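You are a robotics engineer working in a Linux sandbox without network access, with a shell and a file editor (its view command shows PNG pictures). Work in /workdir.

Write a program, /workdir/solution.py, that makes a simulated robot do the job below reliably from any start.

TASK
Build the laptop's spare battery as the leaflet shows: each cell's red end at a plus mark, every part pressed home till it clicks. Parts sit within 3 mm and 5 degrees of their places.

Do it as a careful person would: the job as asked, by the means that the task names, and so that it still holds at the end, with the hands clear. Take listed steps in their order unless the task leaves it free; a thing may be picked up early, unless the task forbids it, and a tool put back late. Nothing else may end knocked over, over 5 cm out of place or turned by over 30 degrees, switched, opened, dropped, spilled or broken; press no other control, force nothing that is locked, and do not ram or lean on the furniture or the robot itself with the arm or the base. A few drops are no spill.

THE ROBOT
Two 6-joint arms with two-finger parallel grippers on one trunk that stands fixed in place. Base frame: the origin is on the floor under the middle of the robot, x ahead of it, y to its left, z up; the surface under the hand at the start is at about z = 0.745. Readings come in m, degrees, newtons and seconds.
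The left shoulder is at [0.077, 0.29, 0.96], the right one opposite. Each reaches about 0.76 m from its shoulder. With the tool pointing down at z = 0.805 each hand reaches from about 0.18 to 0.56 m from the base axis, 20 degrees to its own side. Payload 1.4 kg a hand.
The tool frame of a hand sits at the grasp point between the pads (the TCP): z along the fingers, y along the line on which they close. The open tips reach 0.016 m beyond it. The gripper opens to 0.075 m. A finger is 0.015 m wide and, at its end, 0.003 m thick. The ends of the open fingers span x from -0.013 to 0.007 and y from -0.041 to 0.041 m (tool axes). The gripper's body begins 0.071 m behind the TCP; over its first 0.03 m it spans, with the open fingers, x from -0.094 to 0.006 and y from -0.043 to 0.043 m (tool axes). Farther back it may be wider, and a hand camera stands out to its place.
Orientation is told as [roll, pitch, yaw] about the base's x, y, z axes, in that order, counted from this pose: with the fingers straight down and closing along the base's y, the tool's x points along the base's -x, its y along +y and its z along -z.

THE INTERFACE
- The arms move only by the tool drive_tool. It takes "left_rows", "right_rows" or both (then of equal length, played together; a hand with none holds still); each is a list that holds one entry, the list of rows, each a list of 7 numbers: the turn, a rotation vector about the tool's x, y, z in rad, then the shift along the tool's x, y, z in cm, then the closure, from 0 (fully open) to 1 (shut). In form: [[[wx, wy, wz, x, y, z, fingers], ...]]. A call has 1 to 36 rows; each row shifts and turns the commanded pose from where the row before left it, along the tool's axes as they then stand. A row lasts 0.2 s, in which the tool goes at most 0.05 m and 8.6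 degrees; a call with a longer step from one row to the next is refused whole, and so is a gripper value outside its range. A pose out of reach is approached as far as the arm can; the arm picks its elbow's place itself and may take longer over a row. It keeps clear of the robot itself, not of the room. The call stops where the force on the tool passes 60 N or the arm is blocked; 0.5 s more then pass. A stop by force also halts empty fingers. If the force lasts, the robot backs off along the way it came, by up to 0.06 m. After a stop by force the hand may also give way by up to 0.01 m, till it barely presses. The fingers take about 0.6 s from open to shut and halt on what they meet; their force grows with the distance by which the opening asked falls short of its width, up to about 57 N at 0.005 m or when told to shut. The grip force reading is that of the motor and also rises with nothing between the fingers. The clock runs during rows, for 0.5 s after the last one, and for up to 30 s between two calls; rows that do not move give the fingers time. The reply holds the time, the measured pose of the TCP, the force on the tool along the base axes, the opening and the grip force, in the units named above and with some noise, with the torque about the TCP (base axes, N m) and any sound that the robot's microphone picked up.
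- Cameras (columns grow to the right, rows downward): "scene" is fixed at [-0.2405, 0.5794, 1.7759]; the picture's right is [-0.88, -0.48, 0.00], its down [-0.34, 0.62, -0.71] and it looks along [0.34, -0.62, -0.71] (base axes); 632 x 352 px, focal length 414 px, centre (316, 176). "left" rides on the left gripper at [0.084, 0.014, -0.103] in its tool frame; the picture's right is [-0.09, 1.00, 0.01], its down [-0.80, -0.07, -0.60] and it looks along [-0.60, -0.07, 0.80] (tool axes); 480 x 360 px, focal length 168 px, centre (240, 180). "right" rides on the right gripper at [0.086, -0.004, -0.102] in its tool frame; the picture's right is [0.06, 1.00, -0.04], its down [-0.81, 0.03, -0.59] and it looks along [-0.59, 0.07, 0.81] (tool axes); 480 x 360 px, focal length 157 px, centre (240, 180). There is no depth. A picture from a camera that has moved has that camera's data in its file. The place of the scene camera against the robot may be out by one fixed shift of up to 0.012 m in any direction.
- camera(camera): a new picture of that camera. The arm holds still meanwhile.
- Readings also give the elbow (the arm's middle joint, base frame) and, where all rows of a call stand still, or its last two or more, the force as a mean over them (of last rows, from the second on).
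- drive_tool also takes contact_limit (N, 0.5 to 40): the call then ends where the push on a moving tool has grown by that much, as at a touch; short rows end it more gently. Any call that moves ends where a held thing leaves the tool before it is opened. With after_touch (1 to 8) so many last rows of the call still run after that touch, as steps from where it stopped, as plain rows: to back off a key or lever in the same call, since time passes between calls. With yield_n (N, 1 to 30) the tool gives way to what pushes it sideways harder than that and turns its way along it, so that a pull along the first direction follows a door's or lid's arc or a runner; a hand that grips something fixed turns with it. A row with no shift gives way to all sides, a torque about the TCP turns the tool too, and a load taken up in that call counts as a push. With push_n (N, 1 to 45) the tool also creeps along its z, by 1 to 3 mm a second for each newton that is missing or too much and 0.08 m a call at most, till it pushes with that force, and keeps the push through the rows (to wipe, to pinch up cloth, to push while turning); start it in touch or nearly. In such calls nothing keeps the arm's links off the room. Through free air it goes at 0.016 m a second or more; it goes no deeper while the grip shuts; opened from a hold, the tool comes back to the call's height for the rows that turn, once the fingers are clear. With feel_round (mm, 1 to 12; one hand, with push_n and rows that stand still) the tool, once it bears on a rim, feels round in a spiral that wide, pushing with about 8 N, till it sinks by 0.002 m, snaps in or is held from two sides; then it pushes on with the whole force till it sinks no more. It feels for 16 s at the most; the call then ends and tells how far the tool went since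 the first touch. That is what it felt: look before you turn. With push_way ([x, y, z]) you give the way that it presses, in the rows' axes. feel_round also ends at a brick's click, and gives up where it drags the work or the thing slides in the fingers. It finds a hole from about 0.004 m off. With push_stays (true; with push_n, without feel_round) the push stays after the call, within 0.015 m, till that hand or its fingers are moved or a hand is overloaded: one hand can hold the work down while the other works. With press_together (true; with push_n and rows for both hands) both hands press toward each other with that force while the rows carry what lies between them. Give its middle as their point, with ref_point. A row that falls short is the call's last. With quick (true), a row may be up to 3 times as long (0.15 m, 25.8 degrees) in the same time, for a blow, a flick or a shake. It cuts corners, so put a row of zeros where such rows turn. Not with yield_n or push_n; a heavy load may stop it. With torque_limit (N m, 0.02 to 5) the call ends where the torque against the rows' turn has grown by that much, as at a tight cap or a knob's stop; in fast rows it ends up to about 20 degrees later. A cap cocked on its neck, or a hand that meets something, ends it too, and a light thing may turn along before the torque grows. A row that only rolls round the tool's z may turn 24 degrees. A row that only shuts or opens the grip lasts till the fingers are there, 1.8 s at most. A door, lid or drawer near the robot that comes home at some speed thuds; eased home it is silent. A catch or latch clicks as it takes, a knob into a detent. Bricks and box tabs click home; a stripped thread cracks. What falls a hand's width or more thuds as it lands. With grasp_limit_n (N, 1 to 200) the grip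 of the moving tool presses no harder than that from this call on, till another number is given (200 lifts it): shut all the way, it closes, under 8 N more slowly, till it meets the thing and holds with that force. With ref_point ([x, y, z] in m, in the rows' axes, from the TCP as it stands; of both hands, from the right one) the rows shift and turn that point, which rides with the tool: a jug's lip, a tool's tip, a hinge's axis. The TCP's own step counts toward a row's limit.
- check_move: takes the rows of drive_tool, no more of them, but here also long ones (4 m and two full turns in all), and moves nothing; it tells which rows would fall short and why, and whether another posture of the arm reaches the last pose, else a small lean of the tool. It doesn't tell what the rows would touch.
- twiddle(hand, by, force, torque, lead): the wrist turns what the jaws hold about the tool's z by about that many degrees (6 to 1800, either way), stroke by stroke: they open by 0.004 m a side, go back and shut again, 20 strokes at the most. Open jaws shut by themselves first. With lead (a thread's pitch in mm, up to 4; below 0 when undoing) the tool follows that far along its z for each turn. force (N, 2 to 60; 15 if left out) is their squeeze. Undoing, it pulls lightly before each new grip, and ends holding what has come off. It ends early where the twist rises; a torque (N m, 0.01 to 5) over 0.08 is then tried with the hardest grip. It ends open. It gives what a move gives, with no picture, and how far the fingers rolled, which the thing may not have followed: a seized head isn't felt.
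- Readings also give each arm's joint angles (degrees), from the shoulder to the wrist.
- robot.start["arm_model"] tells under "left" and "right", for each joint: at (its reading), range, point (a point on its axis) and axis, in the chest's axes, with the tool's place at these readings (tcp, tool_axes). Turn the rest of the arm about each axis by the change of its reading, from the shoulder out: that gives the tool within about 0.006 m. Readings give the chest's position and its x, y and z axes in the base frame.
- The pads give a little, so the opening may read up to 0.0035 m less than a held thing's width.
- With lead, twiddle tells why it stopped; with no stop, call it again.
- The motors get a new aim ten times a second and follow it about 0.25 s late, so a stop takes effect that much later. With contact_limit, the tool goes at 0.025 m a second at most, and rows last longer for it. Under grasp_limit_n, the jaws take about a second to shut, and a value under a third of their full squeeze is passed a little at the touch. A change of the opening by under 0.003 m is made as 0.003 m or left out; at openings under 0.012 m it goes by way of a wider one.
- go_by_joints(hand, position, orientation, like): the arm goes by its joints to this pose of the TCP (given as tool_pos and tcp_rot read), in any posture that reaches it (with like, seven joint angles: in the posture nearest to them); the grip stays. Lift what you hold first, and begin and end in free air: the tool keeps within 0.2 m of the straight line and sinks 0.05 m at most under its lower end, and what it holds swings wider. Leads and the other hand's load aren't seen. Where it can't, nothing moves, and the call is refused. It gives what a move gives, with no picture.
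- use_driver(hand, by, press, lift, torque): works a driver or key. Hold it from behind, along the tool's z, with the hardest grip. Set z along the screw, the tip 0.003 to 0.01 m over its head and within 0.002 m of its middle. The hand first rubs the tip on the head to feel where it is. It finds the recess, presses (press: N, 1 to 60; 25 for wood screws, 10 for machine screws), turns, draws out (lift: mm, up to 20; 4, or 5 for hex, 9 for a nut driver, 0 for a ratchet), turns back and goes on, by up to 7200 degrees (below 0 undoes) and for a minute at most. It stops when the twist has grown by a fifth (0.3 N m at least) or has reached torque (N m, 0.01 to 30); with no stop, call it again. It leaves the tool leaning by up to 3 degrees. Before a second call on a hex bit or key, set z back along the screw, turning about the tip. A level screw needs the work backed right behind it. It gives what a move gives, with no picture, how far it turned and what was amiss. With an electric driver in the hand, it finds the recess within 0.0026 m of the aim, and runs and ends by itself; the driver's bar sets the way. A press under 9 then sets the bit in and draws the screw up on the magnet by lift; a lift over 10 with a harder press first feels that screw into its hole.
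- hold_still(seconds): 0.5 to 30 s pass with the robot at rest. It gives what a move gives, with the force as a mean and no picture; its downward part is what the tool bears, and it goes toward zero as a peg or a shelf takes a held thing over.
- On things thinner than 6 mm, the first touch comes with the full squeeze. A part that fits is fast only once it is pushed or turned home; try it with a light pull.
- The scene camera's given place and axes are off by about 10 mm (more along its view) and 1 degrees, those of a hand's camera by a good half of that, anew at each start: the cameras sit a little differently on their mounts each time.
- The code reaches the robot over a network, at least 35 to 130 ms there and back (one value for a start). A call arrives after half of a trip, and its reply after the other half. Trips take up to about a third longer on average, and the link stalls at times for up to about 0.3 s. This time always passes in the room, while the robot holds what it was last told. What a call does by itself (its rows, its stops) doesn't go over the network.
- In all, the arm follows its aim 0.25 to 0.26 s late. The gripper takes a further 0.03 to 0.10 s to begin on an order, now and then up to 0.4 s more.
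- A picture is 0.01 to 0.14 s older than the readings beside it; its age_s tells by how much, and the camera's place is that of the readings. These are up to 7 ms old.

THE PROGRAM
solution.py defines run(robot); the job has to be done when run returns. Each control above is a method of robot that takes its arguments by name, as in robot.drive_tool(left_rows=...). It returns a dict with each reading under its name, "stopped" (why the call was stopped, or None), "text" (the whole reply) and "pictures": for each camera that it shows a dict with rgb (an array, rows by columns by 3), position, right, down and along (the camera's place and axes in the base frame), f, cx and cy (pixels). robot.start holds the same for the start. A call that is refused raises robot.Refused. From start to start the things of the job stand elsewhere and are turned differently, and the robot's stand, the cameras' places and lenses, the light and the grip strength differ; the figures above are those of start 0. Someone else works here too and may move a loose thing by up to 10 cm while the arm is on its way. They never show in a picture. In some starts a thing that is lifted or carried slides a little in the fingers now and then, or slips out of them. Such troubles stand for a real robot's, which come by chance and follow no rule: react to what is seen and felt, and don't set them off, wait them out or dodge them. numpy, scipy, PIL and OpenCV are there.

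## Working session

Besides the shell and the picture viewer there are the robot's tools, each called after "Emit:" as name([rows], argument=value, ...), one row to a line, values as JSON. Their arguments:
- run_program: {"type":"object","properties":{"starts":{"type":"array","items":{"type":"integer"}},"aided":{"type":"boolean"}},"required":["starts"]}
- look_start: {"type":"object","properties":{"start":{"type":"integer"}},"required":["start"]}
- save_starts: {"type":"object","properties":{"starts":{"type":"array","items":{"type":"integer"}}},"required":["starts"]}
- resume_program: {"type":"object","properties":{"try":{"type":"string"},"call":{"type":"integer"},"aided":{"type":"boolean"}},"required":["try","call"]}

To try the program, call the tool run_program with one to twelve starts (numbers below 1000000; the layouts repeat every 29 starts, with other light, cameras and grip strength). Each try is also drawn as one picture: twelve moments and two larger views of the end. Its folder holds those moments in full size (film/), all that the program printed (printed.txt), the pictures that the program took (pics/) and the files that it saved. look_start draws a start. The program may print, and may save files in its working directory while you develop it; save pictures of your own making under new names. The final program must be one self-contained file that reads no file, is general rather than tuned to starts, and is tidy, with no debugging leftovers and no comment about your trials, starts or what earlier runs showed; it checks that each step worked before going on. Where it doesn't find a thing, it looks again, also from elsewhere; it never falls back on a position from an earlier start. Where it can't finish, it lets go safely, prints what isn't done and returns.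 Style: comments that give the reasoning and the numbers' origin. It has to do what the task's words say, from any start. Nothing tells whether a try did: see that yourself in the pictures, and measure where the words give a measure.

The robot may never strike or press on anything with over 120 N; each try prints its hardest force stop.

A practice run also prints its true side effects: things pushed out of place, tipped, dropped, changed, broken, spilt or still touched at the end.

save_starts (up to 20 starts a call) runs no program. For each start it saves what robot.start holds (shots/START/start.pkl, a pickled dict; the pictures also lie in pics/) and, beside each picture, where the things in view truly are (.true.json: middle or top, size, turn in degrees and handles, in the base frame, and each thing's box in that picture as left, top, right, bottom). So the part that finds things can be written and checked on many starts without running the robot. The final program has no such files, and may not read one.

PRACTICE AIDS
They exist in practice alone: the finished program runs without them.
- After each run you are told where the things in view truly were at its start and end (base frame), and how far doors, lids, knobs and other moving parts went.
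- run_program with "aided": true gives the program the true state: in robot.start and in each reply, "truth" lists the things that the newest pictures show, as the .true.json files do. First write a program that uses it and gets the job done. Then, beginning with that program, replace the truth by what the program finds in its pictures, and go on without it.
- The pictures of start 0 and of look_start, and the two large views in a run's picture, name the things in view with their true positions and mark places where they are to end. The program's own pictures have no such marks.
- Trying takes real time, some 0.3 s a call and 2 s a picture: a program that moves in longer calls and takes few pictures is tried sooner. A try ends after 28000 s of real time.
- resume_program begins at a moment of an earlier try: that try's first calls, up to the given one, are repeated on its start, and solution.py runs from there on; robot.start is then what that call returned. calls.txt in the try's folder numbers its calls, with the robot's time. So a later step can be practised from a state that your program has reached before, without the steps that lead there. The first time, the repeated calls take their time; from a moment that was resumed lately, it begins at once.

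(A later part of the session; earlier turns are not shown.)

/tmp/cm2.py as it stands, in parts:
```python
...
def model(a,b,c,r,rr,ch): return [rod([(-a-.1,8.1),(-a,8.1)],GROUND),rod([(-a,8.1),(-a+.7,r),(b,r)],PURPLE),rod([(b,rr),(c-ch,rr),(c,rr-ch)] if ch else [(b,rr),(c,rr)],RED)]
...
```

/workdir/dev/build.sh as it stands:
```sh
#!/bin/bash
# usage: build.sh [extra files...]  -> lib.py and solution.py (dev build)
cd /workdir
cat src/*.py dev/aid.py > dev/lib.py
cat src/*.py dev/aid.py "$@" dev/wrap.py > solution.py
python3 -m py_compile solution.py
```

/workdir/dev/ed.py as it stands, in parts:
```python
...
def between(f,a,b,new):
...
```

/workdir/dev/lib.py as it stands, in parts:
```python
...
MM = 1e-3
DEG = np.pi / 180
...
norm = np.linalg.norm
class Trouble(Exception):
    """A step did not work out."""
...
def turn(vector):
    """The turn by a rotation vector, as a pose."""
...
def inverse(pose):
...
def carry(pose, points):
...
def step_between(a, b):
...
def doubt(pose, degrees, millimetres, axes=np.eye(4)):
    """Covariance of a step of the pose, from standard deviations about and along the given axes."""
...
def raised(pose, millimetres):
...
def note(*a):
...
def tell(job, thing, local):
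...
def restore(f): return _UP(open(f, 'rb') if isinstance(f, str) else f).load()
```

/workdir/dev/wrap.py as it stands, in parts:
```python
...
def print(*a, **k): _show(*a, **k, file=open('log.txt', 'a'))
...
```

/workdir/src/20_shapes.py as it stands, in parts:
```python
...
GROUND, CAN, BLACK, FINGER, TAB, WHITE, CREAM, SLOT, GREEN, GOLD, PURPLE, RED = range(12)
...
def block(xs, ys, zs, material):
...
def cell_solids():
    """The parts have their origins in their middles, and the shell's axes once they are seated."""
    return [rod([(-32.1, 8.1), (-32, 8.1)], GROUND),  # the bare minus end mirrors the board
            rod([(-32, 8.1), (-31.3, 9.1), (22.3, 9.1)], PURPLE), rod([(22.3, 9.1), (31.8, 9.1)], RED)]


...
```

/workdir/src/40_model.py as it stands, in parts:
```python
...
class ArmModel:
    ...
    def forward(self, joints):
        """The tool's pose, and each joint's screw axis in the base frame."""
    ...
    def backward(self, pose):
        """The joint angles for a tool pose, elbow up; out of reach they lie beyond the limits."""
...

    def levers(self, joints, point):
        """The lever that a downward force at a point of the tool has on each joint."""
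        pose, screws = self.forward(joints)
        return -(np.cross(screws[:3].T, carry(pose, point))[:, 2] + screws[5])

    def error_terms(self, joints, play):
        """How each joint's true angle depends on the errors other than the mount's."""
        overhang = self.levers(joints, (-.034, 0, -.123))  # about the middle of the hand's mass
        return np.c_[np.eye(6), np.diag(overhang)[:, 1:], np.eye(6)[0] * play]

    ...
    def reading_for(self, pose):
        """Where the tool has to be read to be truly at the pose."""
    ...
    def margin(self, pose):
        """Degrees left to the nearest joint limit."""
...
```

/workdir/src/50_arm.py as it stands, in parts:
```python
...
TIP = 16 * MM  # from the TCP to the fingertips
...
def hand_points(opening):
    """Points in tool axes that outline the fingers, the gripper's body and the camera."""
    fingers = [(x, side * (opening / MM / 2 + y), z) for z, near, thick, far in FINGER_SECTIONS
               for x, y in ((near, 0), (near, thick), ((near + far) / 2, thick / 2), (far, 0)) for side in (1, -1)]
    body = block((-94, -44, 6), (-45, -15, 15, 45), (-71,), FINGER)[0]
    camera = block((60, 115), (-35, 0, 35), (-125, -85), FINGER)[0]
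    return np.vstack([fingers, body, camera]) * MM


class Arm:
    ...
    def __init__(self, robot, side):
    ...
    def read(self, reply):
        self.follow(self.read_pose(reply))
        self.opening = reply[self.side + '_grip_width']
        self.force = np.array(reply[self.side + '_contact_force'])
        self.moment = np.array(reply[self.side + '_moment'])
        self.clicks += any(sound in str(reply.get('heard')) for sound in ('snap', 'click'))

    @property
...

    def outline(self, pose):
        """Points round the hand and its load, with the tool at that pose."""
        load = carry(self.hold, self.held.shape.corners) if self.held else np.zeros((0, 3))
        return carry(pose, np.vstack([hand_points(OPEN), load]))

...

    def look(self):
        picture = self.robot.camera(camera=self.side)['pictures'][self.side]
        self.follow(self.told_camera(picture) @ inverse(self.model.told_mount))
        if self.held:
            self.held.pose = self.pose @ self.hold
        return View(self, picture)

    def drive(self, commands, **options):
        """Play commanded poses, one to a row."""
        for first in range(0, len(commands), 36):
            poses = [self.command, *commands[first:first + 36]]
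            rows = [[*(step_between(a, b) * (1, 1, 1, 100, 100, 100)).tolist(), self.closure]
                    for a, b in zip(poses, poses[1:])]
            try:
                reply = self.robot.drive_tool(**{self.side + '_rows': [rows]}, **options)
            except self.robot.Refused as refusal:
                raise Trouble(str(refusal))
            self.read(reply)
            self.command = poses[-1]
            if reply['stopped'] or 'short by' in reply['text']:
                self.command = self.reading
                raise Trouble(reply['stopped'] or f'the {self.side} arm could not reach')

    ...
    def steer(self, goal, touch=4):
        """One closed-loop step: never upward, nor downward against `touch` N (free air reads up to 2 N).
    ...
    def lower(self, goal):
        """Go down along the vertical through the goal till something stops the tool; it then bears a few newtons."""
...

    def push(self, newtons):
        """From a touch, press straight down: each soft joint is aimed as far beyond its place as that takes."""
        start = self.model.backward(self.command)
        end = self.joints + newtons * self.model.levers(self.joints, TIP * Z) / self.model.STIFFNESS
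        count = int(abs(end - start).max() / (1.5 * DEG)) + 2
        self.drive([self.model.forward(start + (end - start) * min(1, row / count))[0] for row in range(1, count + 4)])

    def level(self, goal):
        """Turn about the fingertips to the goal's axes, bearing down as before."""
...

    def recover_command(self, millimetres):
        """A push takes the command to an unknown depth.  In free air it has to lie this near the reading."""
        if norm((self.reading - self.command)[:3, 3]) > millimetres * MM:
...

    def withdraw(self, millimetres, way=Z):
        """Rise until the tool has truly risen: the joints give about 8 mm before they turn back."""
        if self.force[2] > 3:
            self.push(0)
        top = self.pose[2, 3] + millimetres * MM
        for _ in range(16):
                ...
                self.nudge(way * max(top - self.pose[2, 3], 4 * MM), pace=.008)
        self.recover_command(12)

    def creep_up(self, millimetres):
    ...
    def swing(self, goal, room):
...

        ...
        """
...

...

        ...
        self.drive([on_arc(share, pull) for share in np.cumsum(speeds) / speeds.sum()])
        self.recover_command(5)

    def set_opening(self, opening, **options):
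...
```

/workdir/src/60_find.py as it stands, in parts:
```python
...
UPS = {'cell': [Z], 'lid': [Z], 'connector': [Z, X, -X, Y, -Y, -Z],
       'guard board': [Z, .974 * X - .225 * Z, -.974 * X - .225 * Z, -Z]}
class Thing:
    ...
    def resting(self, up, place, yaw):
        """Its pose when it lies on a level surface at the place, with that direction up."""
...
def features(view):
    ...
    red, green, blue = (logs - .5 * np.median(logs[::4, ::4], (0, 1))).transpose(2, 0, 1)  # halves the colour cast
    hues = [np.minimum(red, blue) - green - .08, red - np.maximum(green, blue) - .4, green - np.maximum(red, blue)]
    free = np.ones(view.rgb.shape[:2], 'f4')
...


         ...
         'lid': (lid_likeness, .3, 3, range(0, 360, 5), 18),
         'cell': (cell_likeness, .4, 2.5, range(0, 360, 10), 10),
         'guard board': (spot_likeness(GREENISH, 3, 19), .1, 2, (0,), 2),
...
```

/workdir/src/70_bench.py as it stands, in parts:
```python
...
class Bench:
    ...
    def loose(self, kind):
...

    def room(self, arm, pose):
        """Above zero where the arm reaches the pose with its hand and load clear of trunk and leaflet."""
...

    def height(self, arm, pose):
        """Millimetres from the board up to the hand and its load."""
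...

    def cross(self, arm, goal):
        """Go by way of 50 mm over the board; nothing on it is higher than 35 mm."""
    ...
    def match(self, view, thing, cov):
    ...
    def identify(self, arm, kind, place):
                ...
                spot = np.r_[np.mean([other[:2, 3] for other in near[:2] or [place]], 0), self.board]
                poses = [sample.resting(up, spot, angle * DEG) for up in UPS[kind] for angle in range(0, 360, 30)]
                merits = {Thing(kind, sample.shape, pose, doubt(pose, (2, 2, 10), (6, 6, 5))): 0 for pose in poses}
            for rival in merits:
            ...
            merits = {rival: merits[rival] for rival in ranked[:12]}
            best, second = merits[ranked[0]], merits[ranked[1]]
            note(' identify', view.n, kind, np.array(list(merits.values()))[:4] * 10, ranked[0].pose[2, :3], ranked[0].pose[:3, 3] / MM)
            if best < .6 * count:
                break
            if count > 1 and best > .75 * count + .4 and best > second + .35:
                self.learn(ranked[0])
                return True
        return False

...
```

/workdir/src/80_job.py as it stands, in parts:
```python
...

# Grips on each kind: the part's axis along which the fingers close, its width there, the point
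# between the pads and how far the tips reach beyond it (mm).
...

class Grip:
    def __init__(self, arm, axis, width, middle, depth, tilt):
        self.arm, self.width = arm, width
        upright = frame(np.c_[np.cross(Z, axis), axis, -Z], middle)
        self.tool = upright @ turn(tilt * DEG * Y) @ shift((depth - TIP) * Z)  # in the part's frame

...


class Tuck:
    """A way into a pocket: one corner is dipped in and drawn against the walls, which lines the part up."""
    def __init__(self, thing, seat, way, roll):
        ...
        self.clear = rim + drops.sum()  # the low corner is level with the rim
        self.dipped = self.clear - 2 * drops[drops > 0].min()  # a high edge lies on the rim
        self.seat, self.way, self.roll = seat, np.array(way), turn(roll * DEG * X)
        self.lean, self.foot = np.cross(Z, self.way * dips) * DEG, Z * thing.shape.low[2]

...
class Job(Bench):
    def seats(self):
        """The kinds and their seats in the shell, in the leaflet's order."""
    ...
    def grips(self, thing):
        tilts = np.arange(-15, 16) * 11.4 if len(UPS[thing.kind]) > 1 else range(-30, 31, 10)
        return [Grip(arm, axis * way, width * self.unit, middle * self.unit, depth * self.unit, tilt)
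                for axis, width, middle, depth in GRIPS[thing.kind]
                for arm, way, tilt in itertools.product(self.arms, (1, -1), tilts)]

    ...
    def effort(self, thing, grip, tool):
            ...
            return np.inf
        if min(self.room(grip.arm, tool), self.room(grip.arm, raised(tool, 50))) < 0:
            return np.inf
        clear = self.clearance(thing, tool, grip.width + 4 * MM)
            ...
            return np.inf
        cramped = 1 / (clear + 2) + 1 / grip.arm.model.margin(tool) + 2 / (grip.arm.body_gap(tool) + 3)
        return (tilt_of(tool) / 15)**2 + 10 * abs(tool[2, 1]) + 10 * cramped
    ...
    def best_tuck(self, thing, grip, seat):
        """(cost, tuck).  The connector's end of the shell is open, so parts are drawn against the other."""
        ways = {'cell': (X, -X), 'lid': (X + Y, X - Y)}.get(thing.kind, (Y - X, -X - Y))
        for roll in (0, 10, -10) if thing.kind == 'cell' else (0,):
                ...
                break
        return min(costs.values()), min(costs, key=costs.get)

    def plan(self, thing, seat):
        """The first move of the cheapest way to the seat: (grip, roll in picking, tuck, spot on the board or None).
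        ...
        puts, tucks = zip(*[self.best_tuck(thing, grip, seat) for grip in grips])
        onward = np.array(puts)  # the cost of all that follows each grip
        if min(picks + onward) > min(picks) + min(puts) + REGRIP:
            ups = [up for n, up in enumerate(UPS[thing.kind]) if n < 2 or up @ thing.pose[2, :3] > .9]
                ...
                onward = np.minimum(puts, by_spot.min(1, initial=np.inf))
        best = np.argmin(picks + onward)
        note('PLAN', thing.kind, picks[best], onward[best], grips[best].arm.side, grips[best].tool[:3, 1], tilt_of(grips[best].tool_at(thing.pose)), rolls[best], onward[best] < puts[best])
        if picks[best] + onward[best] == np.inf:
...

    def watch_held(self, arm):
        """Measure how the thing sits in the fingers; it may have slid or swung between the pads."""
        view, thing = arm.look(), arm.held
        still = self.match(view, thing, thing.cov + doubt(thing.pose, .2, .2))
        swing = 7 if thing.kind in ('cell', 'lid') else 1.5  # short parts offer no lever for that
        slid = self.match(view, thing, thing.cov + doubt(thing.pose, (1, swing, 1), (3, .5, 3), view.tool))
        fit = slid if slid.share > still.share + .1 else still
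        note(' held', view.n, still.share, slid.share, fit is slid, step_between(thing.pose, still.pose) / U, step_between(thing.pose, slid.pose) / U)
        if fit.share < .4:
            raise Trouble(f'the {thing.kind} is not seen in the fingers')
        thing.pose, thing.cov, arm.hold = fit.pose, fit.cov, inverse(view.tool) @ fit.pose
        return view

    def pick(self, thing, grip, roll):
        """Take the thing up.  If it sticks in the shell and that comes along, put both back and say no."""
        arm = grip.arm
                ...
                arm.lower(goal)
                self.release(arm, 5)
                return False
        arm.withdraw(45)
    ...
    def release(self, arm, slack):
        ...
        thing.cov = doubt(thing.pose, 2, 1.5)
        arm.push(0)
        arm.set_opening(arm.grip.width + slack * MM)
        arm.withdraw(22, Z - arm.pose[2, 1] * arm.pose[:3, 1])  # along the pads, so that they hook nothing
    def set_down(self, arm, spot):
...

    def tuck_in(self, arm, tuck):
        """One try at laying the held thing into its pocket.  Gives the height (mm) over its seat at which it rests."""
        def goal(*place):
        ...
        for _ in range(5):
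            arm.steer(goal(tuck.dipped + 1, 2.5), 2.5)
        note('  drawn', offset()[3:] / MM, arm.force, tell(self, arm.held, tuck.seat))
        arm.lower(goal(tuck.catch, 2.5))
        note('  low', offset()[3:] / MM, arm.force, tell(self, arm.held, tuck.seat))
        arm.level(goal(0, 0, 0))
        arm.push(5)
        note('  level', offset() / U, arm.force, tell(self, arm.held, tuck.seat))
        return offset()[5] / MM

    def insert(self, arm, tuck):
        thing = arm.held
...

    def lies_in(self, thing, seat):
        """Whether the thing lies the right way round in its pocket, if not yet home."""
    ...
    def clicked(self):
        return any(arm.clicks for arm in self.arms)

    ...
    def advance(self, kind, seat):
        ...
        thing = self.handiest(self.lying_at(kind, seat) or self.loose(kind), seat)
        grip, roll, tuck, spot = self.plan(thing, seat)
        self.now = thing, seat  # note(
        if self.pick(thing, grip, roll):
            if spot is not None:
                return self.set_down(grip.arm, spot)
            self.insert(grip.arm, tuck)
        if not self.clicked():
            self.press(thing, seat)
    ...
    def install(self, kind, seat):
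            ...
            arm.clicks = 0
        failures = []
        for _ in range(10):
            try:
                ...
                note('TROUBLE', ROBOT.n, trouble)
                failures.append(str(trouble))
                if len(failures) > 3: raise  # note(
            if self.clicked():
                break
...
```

```bash
cd /workdir && python3 - <<'E'
from dev.ed import *
sub('src/20_shapes.py',"(31.8, 9.1)","(32.6, 9.1)")
sub('src/60_find.py',"np.minimum(red, blue) - green - .08","np.minimum(red, blue) - green - .05","(cell_likeness, .4,","(cell_likeness, .2,")
sub('src/50_arm.py',
"""    body = block((-94, -44, 6), (-45, -15, 15, 45), (-71,), FINGER)[0]
""","""    wide = max(45, opening / MM / 2 + 24)  # the fingers' slides stand out when they are open
    body = block((-94, -44, 6), (-wide, -15, 15, wide), (-71,), FINGER)[0]
""",
"""        self.clicks += any(sound in str(reply.get('heard')) for sound in ('snap', 'click'))
""","""        heard = str(reply.get('heard'))  # a part snaps as it goes home and pops if it comes loose again
        self.clicks += ('snap' in heard or 'click' in heard) - ('pop' in heard)
""",
"        self.moment = np.array(reply[self.side + '_moment'])\n","",
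"""            poses = [self.command, *commands[first:first + 36]]
""","""            poses = [self.command, *map(self.model.within_limits, commands[first:first + 36])]
""",
"        self.recover_command(12)\n","","        self.recover_command(5)\n","",
"            self.push(0)\n","            self.push(2)\n")
between('src/50_arm.py','    def recover_command','    def withdraw','')
between('src/50_arm.py','    def outline(','    def look(','''    def outline(self, pose, opening=None):
        """Points round the hand and its load, with the tool at that pose."""
        load = carry(self.hold, self.held.shape.corners) if self.held else np.zeros((0, 3))
        return carry(pose, np.vstack([hand_points(round(opening or self.opening, 3)), load]))

    def body_gap(self, pose, opening=None):
        """Millimetres to spare toward the beam that carries the arms, and their bases, as mapped with check_move."""
        points = self.outline(pose, opening)
        if points[:, 0].min() < .22:  # the robot keeps its readings 35 mm off; the true hand may come a little nearer
            points = np.vstack([points + 12 * MM * X, self.outline(self.model.reading_for(pose), opening)])
        points[:, 1] = abs(points[:, 1])
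        beam = norm(np.maximum(points - (.13, .44, .86), 0), axis=1) - .035
        base = norm(points[:, :2] - (.06, .3), axis=1) - .08
        return np.min([beam, base, points[:, 0] - .11]) / MM

''')
between('src/50_arm.py','    def push(','        count = int(abs(end','''    def push(self, newtons, aside=0):
        """From a touch, press down, and with a force `aside`: each soft joint is aimed as far off as that takes."""
        start = self.model.backward(self.command)
        end = self.joints + self.model.torques(self.joints, TIP * Z, aside - newtons * Z) / self.model.STIFFNESS
''')
between('src/40_model.py','    def levers(','    def error_terms','''    def within_limits(self, pose):
        return self.forward(np.clip(self.backward(pose), *self.LIMITS.T))[0]

    def torques(self, joints, point, force):
        """The torque that a force at a point of the tool has on each joint."""
        pose, screws = self.forward(joints)
        return (np.cross(screws[:3].T, carry(pose, point)) + screws[3:].T) @ force

''')
sub('src/40_model.py',"self.levers(joints, (-.034, 0, -.123))","self.torques(joints, (-.034, 0, -.123), -Z)")
between('src/70_bench.py','    def room(','    def height(','''    def room(self, arm, pose, opening=None):
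        """Above zero where the arm reaches the pose with its hand and load clear of trunk and leaflet."""
        leaflet_gap = (self.jig[0, 3] + .19 - arm.outline(pose, opening)[:, 0].max()) / MM
        gap = min(leaflet_gap, arm.body_gap(pose, opening))
        return min(arm.model.margin(pose) - 3, gap / 5)  # a degree is about 5 mm

''')
sub('src/70_bench.py',
"""                poses = [sample.resting(up, spot, angle * DEG) for up in UPS[kind] for angle in range(0, 360, 30)]
""","""                ray = spot - view.camera[:3, 3]  # near the board's edge it may lie on the table, 12 mm lower
                depths = (0, -12 * MM) if abs(carry(inverse(self.jig), spot)[1] + .04) > .13 else (0,)
                poses = [sample.resting(up, spot + ray / ray[2] * depth, angle * DEG)
                         for up, depth, angle in itertools.product(UPS[kind], depths, range(0, 360, 30))]
""",
"""            best, second = merits[ranked[0]], merits[ranked[1]]
""","""            # Which way round it is about its own upright matters only once it has been stood up.
            upright = ranked[0].pose[:3, 2]
            rivals = [rival for rival in ranked[1:] if upright[2] > .8 or rival.pose[:3, 2] @ upright < .9]
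            best, second = merits[ranked[0]], max(map(merits.get, rivals), default=0)
""",
"best > .75 * count + .4 and","best > .7 * count + .25 and")
between('src/80_job.py','# Grips on each kind','class Grip','''# Grips on each kind: the part's axis along which the fingers close, its width there, the height of the
# point between the pads and how far the tips reach beyond it (mm), and the tilts to choose from.  Only
# the first grip leaves the fingers room in the shell; the others serve for turning a part over.
SLIGHT_TILTS, ALL_TILTS = range(-30, 31, 10), np.arange(-15, 16) * 11.4
GRIPS = {'cell': [(Y, 18.2, 0, 2.5, SLIGHT_TILTS)], 'lid': [(Y, 55.3, 1, 4, SLIGHT_TILTS)],
         'guard board': [(Y, 19.6, 2.5, 2.5, ALL_TILTS[9:-9]), (X, 12, 3, 2.5, SLIGHT_TILTS),
                         (Y, 40, -6.5, 4, ALL_TILTS[abs(ALL_TILTS) > 70])],
         'connector': [(Y, 22, 2.5, 1.5, ALL_TILTS), (X, 14.3, 2.5, 1.5, ALL_TILTS)]}
# Heights over its seat (mm) at which each kind rests on the shell's rim and on its catch, and the
# degrees by which it is dipped lengthwise and crosswise.  The lid goes round the rim, not into it.
POCKETS = {'cell': (13.5, 6, (7, 0, 0)), 'guard board': (5.3, 1, (12, 5, 0)),
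           'connector': (8.5, 6, (0, 10, 0)), 'lid': (5.7, 1, (-1, -4, 0))}
CATCH = {kind: catch for kind, (_, catch, _) in POCKETS.items()}


''')
sub('src/80_job.py',
"""    def __init__(self, arm, axis, width, middle, depth, tilt):
        self.arm, self.width = arm, width
""","""    def __init__(self, arm, axis, width, middle, depth, tilt, fits_shell=True):
        self.arm, self.width, self.fits_shell = arm, width, fits_shell
""",
"""        self.dipped = self.clear - 2 * drops[drops > 0].min()  # a high edge lies on the rim
        self.seat, self.way, self.roll = seat, np.array(way), turn(roll * DEG * X)
""","""        self.dipped = self.clear - min(4.5, *2 * drops[drops > 0])  # no deeper than with a high edge on the rim
        self.seat, self.way = seat, np.array(way)
        self.roll = turn((roll * X + 2.5 * Y * (thing.kind == 'connector')) * DEG)  # its foot has to miss the sill
""",
"""        tilts = np.arange(-15, 16) * 11.4 if len(UPS[thing.kind]) > 1 else range(-30, 31, 10)
        return [Grip(arm, axis * way, width * self.unit, middle * self.unit, depth * self.unit, tilt)
                for axis, width, middle, depth in GRIPS[thing.kind]
""","""        return [Grip(arm, axis * way, width * self.unit, height * self.unit * Z, depth * self.unit, tilt, number == 0)
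                for number, (axis, width, height, depth, tilts) in enumerate(GRIPS[thing.kind])
""",
"""        if min(self.room(grip.arm, tool), self.room(grip.arm, raised(tool, 50))) < 0:
""","""        opening = grip.width + 14 * MM
        if any(self.room(grip.arm, raised(tool, height), opening) < 0 for height in (0, 50)):
""",
"2 / (grip.arm.body_gap(tool) + 3)","3 / (grip.arm.body_gap(tool, opening) + 1)",
"""        \"\"\"(cost, tuck).  The connector's end of the shell is open, so parts are drawn against the other.\"\"\"
""","""        \"\"\"(cost, the tucks that work).  The shell's connector end is open, so parts are drawn against the other.\"\"\"
        if not grip.fits_shell:
            return np.inf, []
""",
"        return min(costs.values()), min(costs, key=costs.get)\n","        return min(costs.values()), [tuck for tuck in sorted(costs, key=costs.get) if costs[tuck] < np.inf]\n",
"""        onward = np.array(puts)  # the cost of all that follows each grip
""","""        picks = picks + 2 * np.bincount(self.failed_grips, minlength=len(grips))
        onward = np.array(puts)  # the cost of all that follows each grip
""",
"        best = np.argmin(picks + onward)\n","        best = self.last_grip = np.argmin(picks + onward)\n",
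"        arm.push(0)\n        arm.set_opening(arm.grip","        arm.push(2)  # any pull could undo a catch\n        arm.set_opening(arm.grip",
'''"""Take the thing up.  If it sticks in the shell and that comes along, put both back and say no."""''',
'''"""Take the thing up.  If it sticks in the shell and that comes along, lower both again and say no."""''',
"""                self.release(arm, 5)
                return False""","                return False",
"def tuck_in(self, arm, tuck):","def tuck_in(self, arm, tuck, beyond):",
"arm.steer(goal(tuck.dipped + 1, 2.5), 2.5)","arm.steer(goal(tuck.dipped + 1, beyond), 2.5)",
"        arm.lower(goal(tuck.catch, 2.5))\n","        arm.lower(goal(tuck.catch, beyond, arm.held.kind != 'cell'))  # a slanting cell is too long for its bay\n",
"        arm.push(5)\n","        self.bear_down(arm, 5)\n",
"""        grip, roll, tuck, spot = self.plan(thing, seat)
        self.now = thing, seat  # note(
        if self.pick(thing, grip, roll):
            if spot is not None:
                return self.set_down(grip.arm, spot)
            self.insert(grip.arm, tuck)
""","""        grip, roll, tucks, spot = self.plan(thing, seat)
        self.now = thing, seat  # note(
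        if self.pick(thing, grip, roll):
            if spot is not None:
                return self.set_down(grip.arm, spot)
            self.insert(grip.arm, tucks)
        self.push_and_release(grip.arm, Tuck(thing, seat, 0 * X, 0))
""",
"""        failures = []
""","""        failures, self.failed_grips, self.last_grip = [], [], 0
""",
"""                failures.append(str(trouble))
""","""                failures.append(str(trouble))
                self.failed_grips.append(self.last_grip)
""",
"        return any(arm.clicks for arm in self.arms)","        return sum(arm.clicks for arm in self.arms) > 0")
between('src/80_job.py','    def watch_held(','    def pick(','''    def watch_held(self, arm):
        """Measure how the thing sits in the fingers: as before, unless a slide or a swing explains it much better."""
        view, thing = arm.look(), arm.held
        swing = 7 if thing.kind in ('cell', 'lid') else 3  # short parts offer little lever for that
        merits = {}
        for degrees, millimetres, handicap in ((.2, .2, 0), (.5, (1, .5, 4), .15), ((1, swing, 1), (3, .5, 3), .3)):
            fit = self.match(view, thing, thing.cov + doubt(thing.pose, degrees, millimetres, view.tool))
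            merits[fit] = fit.share - handicap
        fit = max(merits, key=merits.get)
        note(' held', view.n, *[each.share for each in merits], list(merits).index(fit), step_between(thing.pose, fit.pose) / U)
        if fit.share > .45:  # glare can hide most of the outline
            thing.pose, thing.cov, arm.hold = fit.pose, fit.cov, inverse(view.tool) @ fit.pose
        return view

''')
between('src/80_job.py','    def insert(','    def lies_in(','''    def insert(self, arm, tucks):
        """Lay the held thing into its pocket, drawing it farther, and to the other side, at each new try."""
        beyond = 2.5 if arm.held.kind == 'cell' else 3.5
        for attempt, tuck in zip(range(6), itertools.cycle(tucks)):
            if self.tuck_in(arm, tuck, beyond + attempt / 2) < tuck.catch + 2.5 + attempt / 2 or self.clicked():
                return
        raise Trouble(f'the {arm.held.kind} did not go into its pocket')

    def bear_down(self, arm, newtons):
        """The connector's pocket has only a low sill at the front, so the grip keeps it against the back wall."""
        back = min(6, .5 * newtons) if arm.held and arm.held.kind == 'connector' else 0
        arm.push(newtons, -back * self.shell.pose[:3, 0])

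    def push_home(self, arm, most):
        for newtons in range(12, most + 1, 10):
            if not self.clicked():
                self.bear_down(arm, newtons)
                note('  push', newtons, arm.force, tell(self, *self.now))

    def push_and_release(self, arm, tuck):
        thing = arm.held
        try:
            if thing.kind != 'cell':  # the fingertips beside a cell would meet the walls first
                self.push_home(arm, 42)
                if not self.clicked():  # the soft wrist bends under the push: ease off and set it straight
                    self.bear_down(arm, 4)
                    arm.level(self.shell.pose @ tuck.pose(0) @ inverse(arm.hold))
                    self.push_home(arm, 52)
        finally:  # once pushed, the thing may stick, so it is never pulled back
            self.release(arm, 5)
            thing.pose = self.shell.pose @ tuck.pose(tuck.catch)

''')
E
dev/build.sh; cat > /tmp/p.py <<'E'
from dev.show import *
import time
for run,n in (('033_start9',618),('033_start6',431),('033_start7',219),('033_start5',601),('033_start8',475),('033_start3',504)):
    j=restore(f'runs/{run}/state{n}.pkl');j.failed_grips=[]
    for k,seat in j.seats()[6:]:
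        t=time.time()
        try: j.plan(j.loose(k)[0],seat)
        except Trouble as e: print(e)
    a=j.arms[1];print(run,round(time.time()-t),abs(a.model.within_limits(a.command)-a.command).max())
E
python3 - < /tmp/p.py
```

```text
PLAN guard board 1.26 8.86 right [0. 1. 0.] 10.07 0 False
PLAN connector 14.22 20.23 right [0. 1. 0.] -33.03 -20 True
PLAN lid 0.66 12.32 right [0. 1. 0.] 0.16 0 True
033_start9 1 5.957974998777038e-13
PLAN guard board 3.68 18.58 right [ 0. -1.  0.] 21.26 0 True
PLAN connector 7.44 20.38 right [ 0. -1.  0.] 32.86 0 True
PLAN lid 7.03 4.61 right [ 0. -1.  0.] 9.36 -20 False
033_start6 1 1.7451595724082836e-12
PLAN guard board 11.62 10.53 right [0. 1. 0.] 34.35 0 False
PLAN connector 7.33 20.74 right [ 0. -1.  0.] 33.14 0 True
PLAN lid 1.17 7.67 right [0. 1. 0.] 9.88 0 False
033_start7 0 6.931252446995551e-13
PLAN guard board 3.03 16.53 right [ 0. -1.  0.] 10.43 0 True
PLAN connector 4.39 36.76 right [0. 1. 0.] 23.91 0 True
PLAN lid 0.49 3.57 right [ 0. -1.  0.] 0.01 0 False
033_start5 0 5.950795411990839e-13
PLAN guard board 3.28 6.78 right [ 0. -1.  0.] -12.52 0 False
PLAN connector 5.61 19.77 right [0. 1. 0.] -32.86 0 True
PLAN lid 0.99 4.39 right [ 0. -1.  0.] -9.97 0 False
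033_start8 0 6.65828503443322e-13
PLAN guard board 1.05 17.53 right [-1.  0.  0.] -0.44 0 True
PLAN connector 6.06 21.7 right [ 0. -1.  0.] 34.38 0 True
PLAN lid 0.71 14.65 right [ 0. -1.  0.] -0.0 0 True
033_start3 1 4.573563749943332e-13
```

```bash
cd /workdir && ls && wc -l src/*.py solution.py && cat dev/build.sh dev/resume.sh dev/l.sh
```

```text
__pycache__
dev
pics
runs
shots
solution.py
src
start0
v
   107 src/10_geometry.py
   116 src/20_shapes.py
   198 src/30_vision.py
   153 src/40_model.py
   195 src/50_arm.py
   111 src/60_find.py
   247 src/70_bench.py
   455 src/80_job.py
  1649 solution.py
  3231 total
#!/bin/bash
# usage: build.sh [extra files...]  -> lib.py and solution.py (dev build)
cd /workdir
cat src/*.py dev/aid.py > dev/lib.py
cat src/*.py dev/aid.py "$@" dev/wrap.py > solution.py
python3 -m py_compile solution.py
#!/bin/bash
# resume.sh RUN CALL [x.py]: dev build that continues from a checkpoint (x.py defines go(job))
cd /workdir
dev/build.sh
python3 - $1 $2 > /tmp/res.py <<'P'
import sys,base64,zlib,io
from dev.lib import *
from dev.lib import _P
j=restore(f'runs/{sys.argv[1]}/state{sys.argv[2]}.pkl');j.calibration.sightings=[];b=io.BytesIO();_P(b).dump(j)
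print(f'''
def go(job): job.build()
def experiment(robot):
    import base64, zlib, io
    job = restore(io.BytesIO(zlib.decompress(base64.b64decode({base64.b64encode(zlib.compress(b.getvalue()))}))))
    for a in job.arms:
        a.robot = robot; a.read(robot.start)
        if norm((a.reading - a.command)[:3, 3]) > .015: a.command = a.reading; a.parked = False; a.closure = 1 - a.opening / OPEN
    for t in job.things: t.shape = job.shape_of(t.kind)
    go(job)
''')
P
dev/build.sh /tmp/res.py $3
#!/bin/bash
# l.sh [run] [extra filter]
cd /workdir; r=${1:-$(ls runs | tail -1)}
grep -v "census\|sight${2:+\\|$2}" runs/$r/log.txt | sed 's/  */ /g; s/\[ /[/g; s/ \]/]/g; s/\. / /g; s/\.\]/]/g' | cut -c1-220
```

```bash
cd /workdir && cat src/10_geometry.py src/20_shapes.py
```

```text
"""Builds the six-cell laptop battery: two rows of cells, guard board, connector, lid.

The pockets leave about 0.5 mm of play, while the hands lie millimetres and degrees from where
they are read.  So the program first calibrates both arms against what the hand cameras see, then
places every part by fitting its outline and the shell's in one picture, and leaves the last
fraction of a millimetre to touch.  A part counts as done when it has clicked and is seen seated.

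Poses are 4 x 4 matrices in the base frame, in metres and radians; shapes are given in mm.
"""
import contextlib
import copy
import functools
import itertools

import cv2
import numpy as np
from scipy.spatial import ConvexHull
from scipy.spatial.transform import Rotation

MM = 1e-3
DEG = np.pi / 180
X, Y, Z = np.eye(3)
norm = np.linalg.norm


class Trouble(Exception):
    """A step did not work out."""


# ---------------------------------------------------------------- geometry

def skew(v):
    return np.array([[0, -v[2], v[1]], [v[2], 0, -v[0]], [-v[1], v[0], 0]])


def frame(axes, origin):
    pose = np.eye(4)
    pose[:3, :3], pose[:3, 3] = axes, origin
    return pose


def shift(by):
    return frame(np.eye(3), by)


def turn(vector):
    """The turn by a rotation vector, as a pose."""
    angle, k = norm(vector) + 1e-12, skew(vector)
    return frame(np.eye(3) + np.sin(angle) / angle * k + (1 - np.cos(angle)) / angle**2 * k @ k, 0)


def inverse(pose):
    return frame(pose[:3, :3].T, -pose[:3, :3].T @ pose[:3, 3])


def carry(pose, points):
    return np.asarray(points) @ pose[:3, :3].T + pose[:3, 3]


def turned(pose, vector):
    """The pose turned about its own origin by a rotation vector in base axes."""
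    return frame(turn(vector)[:3, :3] @ pose[:3, :3], pose[:3, 3])


def stepped(pose, step):
    """The pose after a small step (turn, then shift) in its own axes."""
    return pose @ frame(turn(step[:3])[:3, :3], step[3:])


def step_between(a, b):
    change = inverse(a) @ b
    return np.r_[Rotation.from_matrix(change[:3, :3]).as_rotvec(), change[:3, 3]]


def adjoint(pose):
    """Takes a small step in the pose's axes to the same motion in its parent's."""
    axes = pose[:3, :3]
    return np.block([[axes, np.zeros((3, 3))], [skew(pose[:3, 3]) @ axes, axes]])


def doubt(pose, degrees, millimetres, axes=np.eye(4)):
    """Covariance of a step of the pose, from standard deviations about and along the given axes."""
    root = np.kron(np.eye(2), pose[:3, :3].T @ axes[:3, :3])
    root = root * np.r_[np.ones(3) * degrees * DEG, np.ones(3) * millimetres * MM]
    return root @ root.T


def heading(vector):
    return np.arctan2(vector[1], vector[0])


def wrapped(angle):
    return (angle + np.pi) % (2 * np.pi) - np.pi


def apart(a, b):
    """Level distance between two poses."""
    return norm(a[:2, 3] - b[:2, 3])


def raised(pose, millimetres):
    return shift(Z * millimetres * MM) @ pose


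FINGERS_DOWN = frame(np.diag([-1, 1, -1]), 0)  # the tool at roll = pitch = yaw = 0


# ---------------------------------------------------------------- shapes
# All sizes were measured in close-up pictures and hold for a shell 248 mm long.  The whole kit
# is larger or smaller by one common factor, which the calibration finds.

# Each material has a key: the direction in RGB along which it stands out from those listed
# before it.  Keys of coloured materials nearly sum to zero, so shadows hardly affect them.  The
# can mirrors the room and may have any colour.
GROUND, CAN, BLACK, FINGER, TAB, WHITE, CREAM, SLOT, GREEN, GOLD, PURPLE, RED = range(12)
KEYS = np.array([(0, 0, 0), (0, 0, 0), (-.6, -1, -.75), (-1, -1, -1), (1, 1, 1), (1, 1, 1),
                 (1, .2, .3), (-1, -1, -1), (-1, 1, -.8), (1, -.5, 0), (.5, -1, .6), (1, -.6, -.6)])
KEYS /= norm(KEYS, axis=1, keepdims=True) + 1e-12

TAB_X = -122.6 + 69.2 * np.arange(4)  # the contact tabs; a cell lies between two of them
ROW_Y = 12.57


def block(xs, ys, zs, material):
    return np.array(list(itertools.product(xs, ys, zs)), float), material


def about(middle, half):
    return middle - half, middle + half


def rod(sections, material):
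    angles = np.arange(24) * 15 * DEG
    return np.array([(x, radius * np.cos(a), radius * np.sin(a)) for x, radius in sections for a in angles]), material


def cell_bays():
    """Middles of the cells' bays in the shell, in the leaflet's order: the far row comes first."""
    return [((a + b) / 2, y) for y in (ROW_Y, -ROW_Y) for a, b in zip(TAB_X, TAB_X[1:])]


def shell_solids(plus_ends=(1,) * 6):
    """Origin under its middle, x toward the connector.  plus_ends: where each bay's plus mark is."""
    wall, across, end = (0, 11), (-24, 24), TAB_X[3]
    black = [((-124, 124), (-24.9, 24.9), (0, 2.4)), ((-124, end), (-3.15, 3.15), wall),
             ((105.2, 107.7), across, wall), ((86.4, 105.2), (-20.4, 20.4), (0, 5.5)),
             ((122.6, 124), (-11.4, 11.4), (0, 4.7))]
    black += [(about(x, 1.5), across, wall) for x in TAB_X]
    for xs, inner in (((-124, end), 22), ((end, 107.7), 20.4), ((107.7, 124), 11.4)):
        black += [(xs, (side * inner, side * 24.9), wall) for side in (1, -1)]
    solids = [block(*sizes, BLACK) for sizes in black]
    for x, y in itertools.product(TAB_X, (ROW_Y, -ROW_Y)):  # a tab's sides mirror the dark floor
        solids += [block(about(x, 1.5), about(y, 6), (11, 15.4), BLACK), block(about(x, 1.6), about(y, 6), (15.4, 16.2), TAB)]
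    for (x, y), way in zip(cell_bays(), plus_ends):
        solids += [block(about(x + 24 * way, 6.2), about(y, 1.5), (2, 2.45), RED),
                   block(about(x + 24 * way, 1.5), about(y, 6.2), (2, 2.45), RED),
                   block(about(x - 25 * way, 5.2), about(y, 1.5), (2, 2.45), WHITE)]
    return solids


def cell_solids():
    """The parts have their origins in their middles, and the shell's axes once they are seated."""
    return [rod([(-32.1, 8.1), (-32, 8.1)], GROUND),  # the bare minus end mirrors the board
            rod([(-32, 8.1), (-31.3, 9.1), (22.3, 9.1)], PURPLE), rod([(22.3, 9.1), (32.6, 9.1)], RED)]


def guard_solids():
    pads = [block(about(x, 1.3), about(y, 1.3), (-6, -5.6), GOLD) for x, y in ((-2, 14.6), (1.7, 15.8), (3, 10.8))]
    return [block((-8.95, 8.95), (-20, 20), (-7.3, -5.65), GREEN), block((-6, 6), (-9.8, 9.8), (-5.65, 7.1), CAN), *pads]


def connector_solids():
    slots = [block((1, 7.2), about(y, .5), (-3, 8.9), SLOT) for y in 3 * np.arange(-2.5, 3)]
    return [block((-7.15, 7.15), (-11, 11), (-8.85, 8.85), CREAM), *slots]


def lid_solids():
    arrow = [(x, y, z) for x, y in ((99.3, 9.4), (99.3, -9.4), (118.4, 0)) for z in (8, 8.8)]
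    return [block((-126.75, 126.75), (-27.65, 27.65), (-8.7, 8.7), BLACK),
            block((-86, 25.8), (-18.5, 18.5), (8, 8.8), WHITE), (np.array(arrow), WHITE)]


# Sections of a finger in tool axes: z, x of the edge toward the camera, thickness, x of the other edge.
FINGER_SECTIONS = [(16, 4.1, 1.8, -4.1), (12.6, 8.1, 2, -7.5), (3.6, 6.8, 4.6, -15.7), (-8.4, 6.2, 6.9, -23.4),
                   (-22.4, 7.8, 10.8, -32.3), (-36.4, 7.1, 17.5, -41.2), (-50.4, 7.4, 23, -49.6)]


def finger_solids(opening):
    solids = []
    for side in (1, -1):
        rings = [[(near + 1, 0, z), (near, thick, z), (far + 1, 1.5, z), (far, 0, z)]
                 for z, near, thick, far in FINGER_SECTIONS]
        rings = (np.array(rings) + Y * opening / MM / 2) * (1, side, 1)
        solids += [(np.vstack(pair), FINGER) for pair in zip(rings, rings[1:])]
    return solids


class Shape:
    """A union of convex solids, with sample points every `gap` mm along their edges."""

    def __init__(self, solids, scale=1., gap=1.):
        self.solids, points, along, normals = [], [], [], []
        for corners, material in solids:
            hull = ConvexHull(corners)
            planes = hull.equations.round(5) + 0.
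            self.solids.append((np.unique(planes, axis=0) * (1, 1, 1, scale * MM), corners * scale * MM, material))
            for (i, k), j in np.ndenumerate(hull.neighbors):
                a, b = corners[np.delete(hull.simplices[i], k)]
                if j > i and planes[i, :3] @ planes[j, :3] < .9999 and norm(b - a) > 1.5:
                    count = max(1, int(norm(b - a) / gap))
                    points += [a + (b - a) * (n + .5) / count for n in range(count)]
                    along += [(b - a) / norm(b - a)] * count
                    normals += [planes[[i, j], :3]] * count
        self.points, self.along, self.normals = np.array(points) * scale * MM, np.array(along), np.array(normals)
        self.low, self.high = self.points.min(0), self.points.max(0)
        self.corners = np.array(list(itertools.product(*zip(self.low, self.high))))
        self.scale, self.gap = scale, gap * MM

    def distance(self, points):
        """About how far the nearest of the points (in the shape's frame) lies outside."""
        return min((points @ planes[:, :3].T + planes[:, 3]).max(1).min() for planes, _, _ in self.solids)
```

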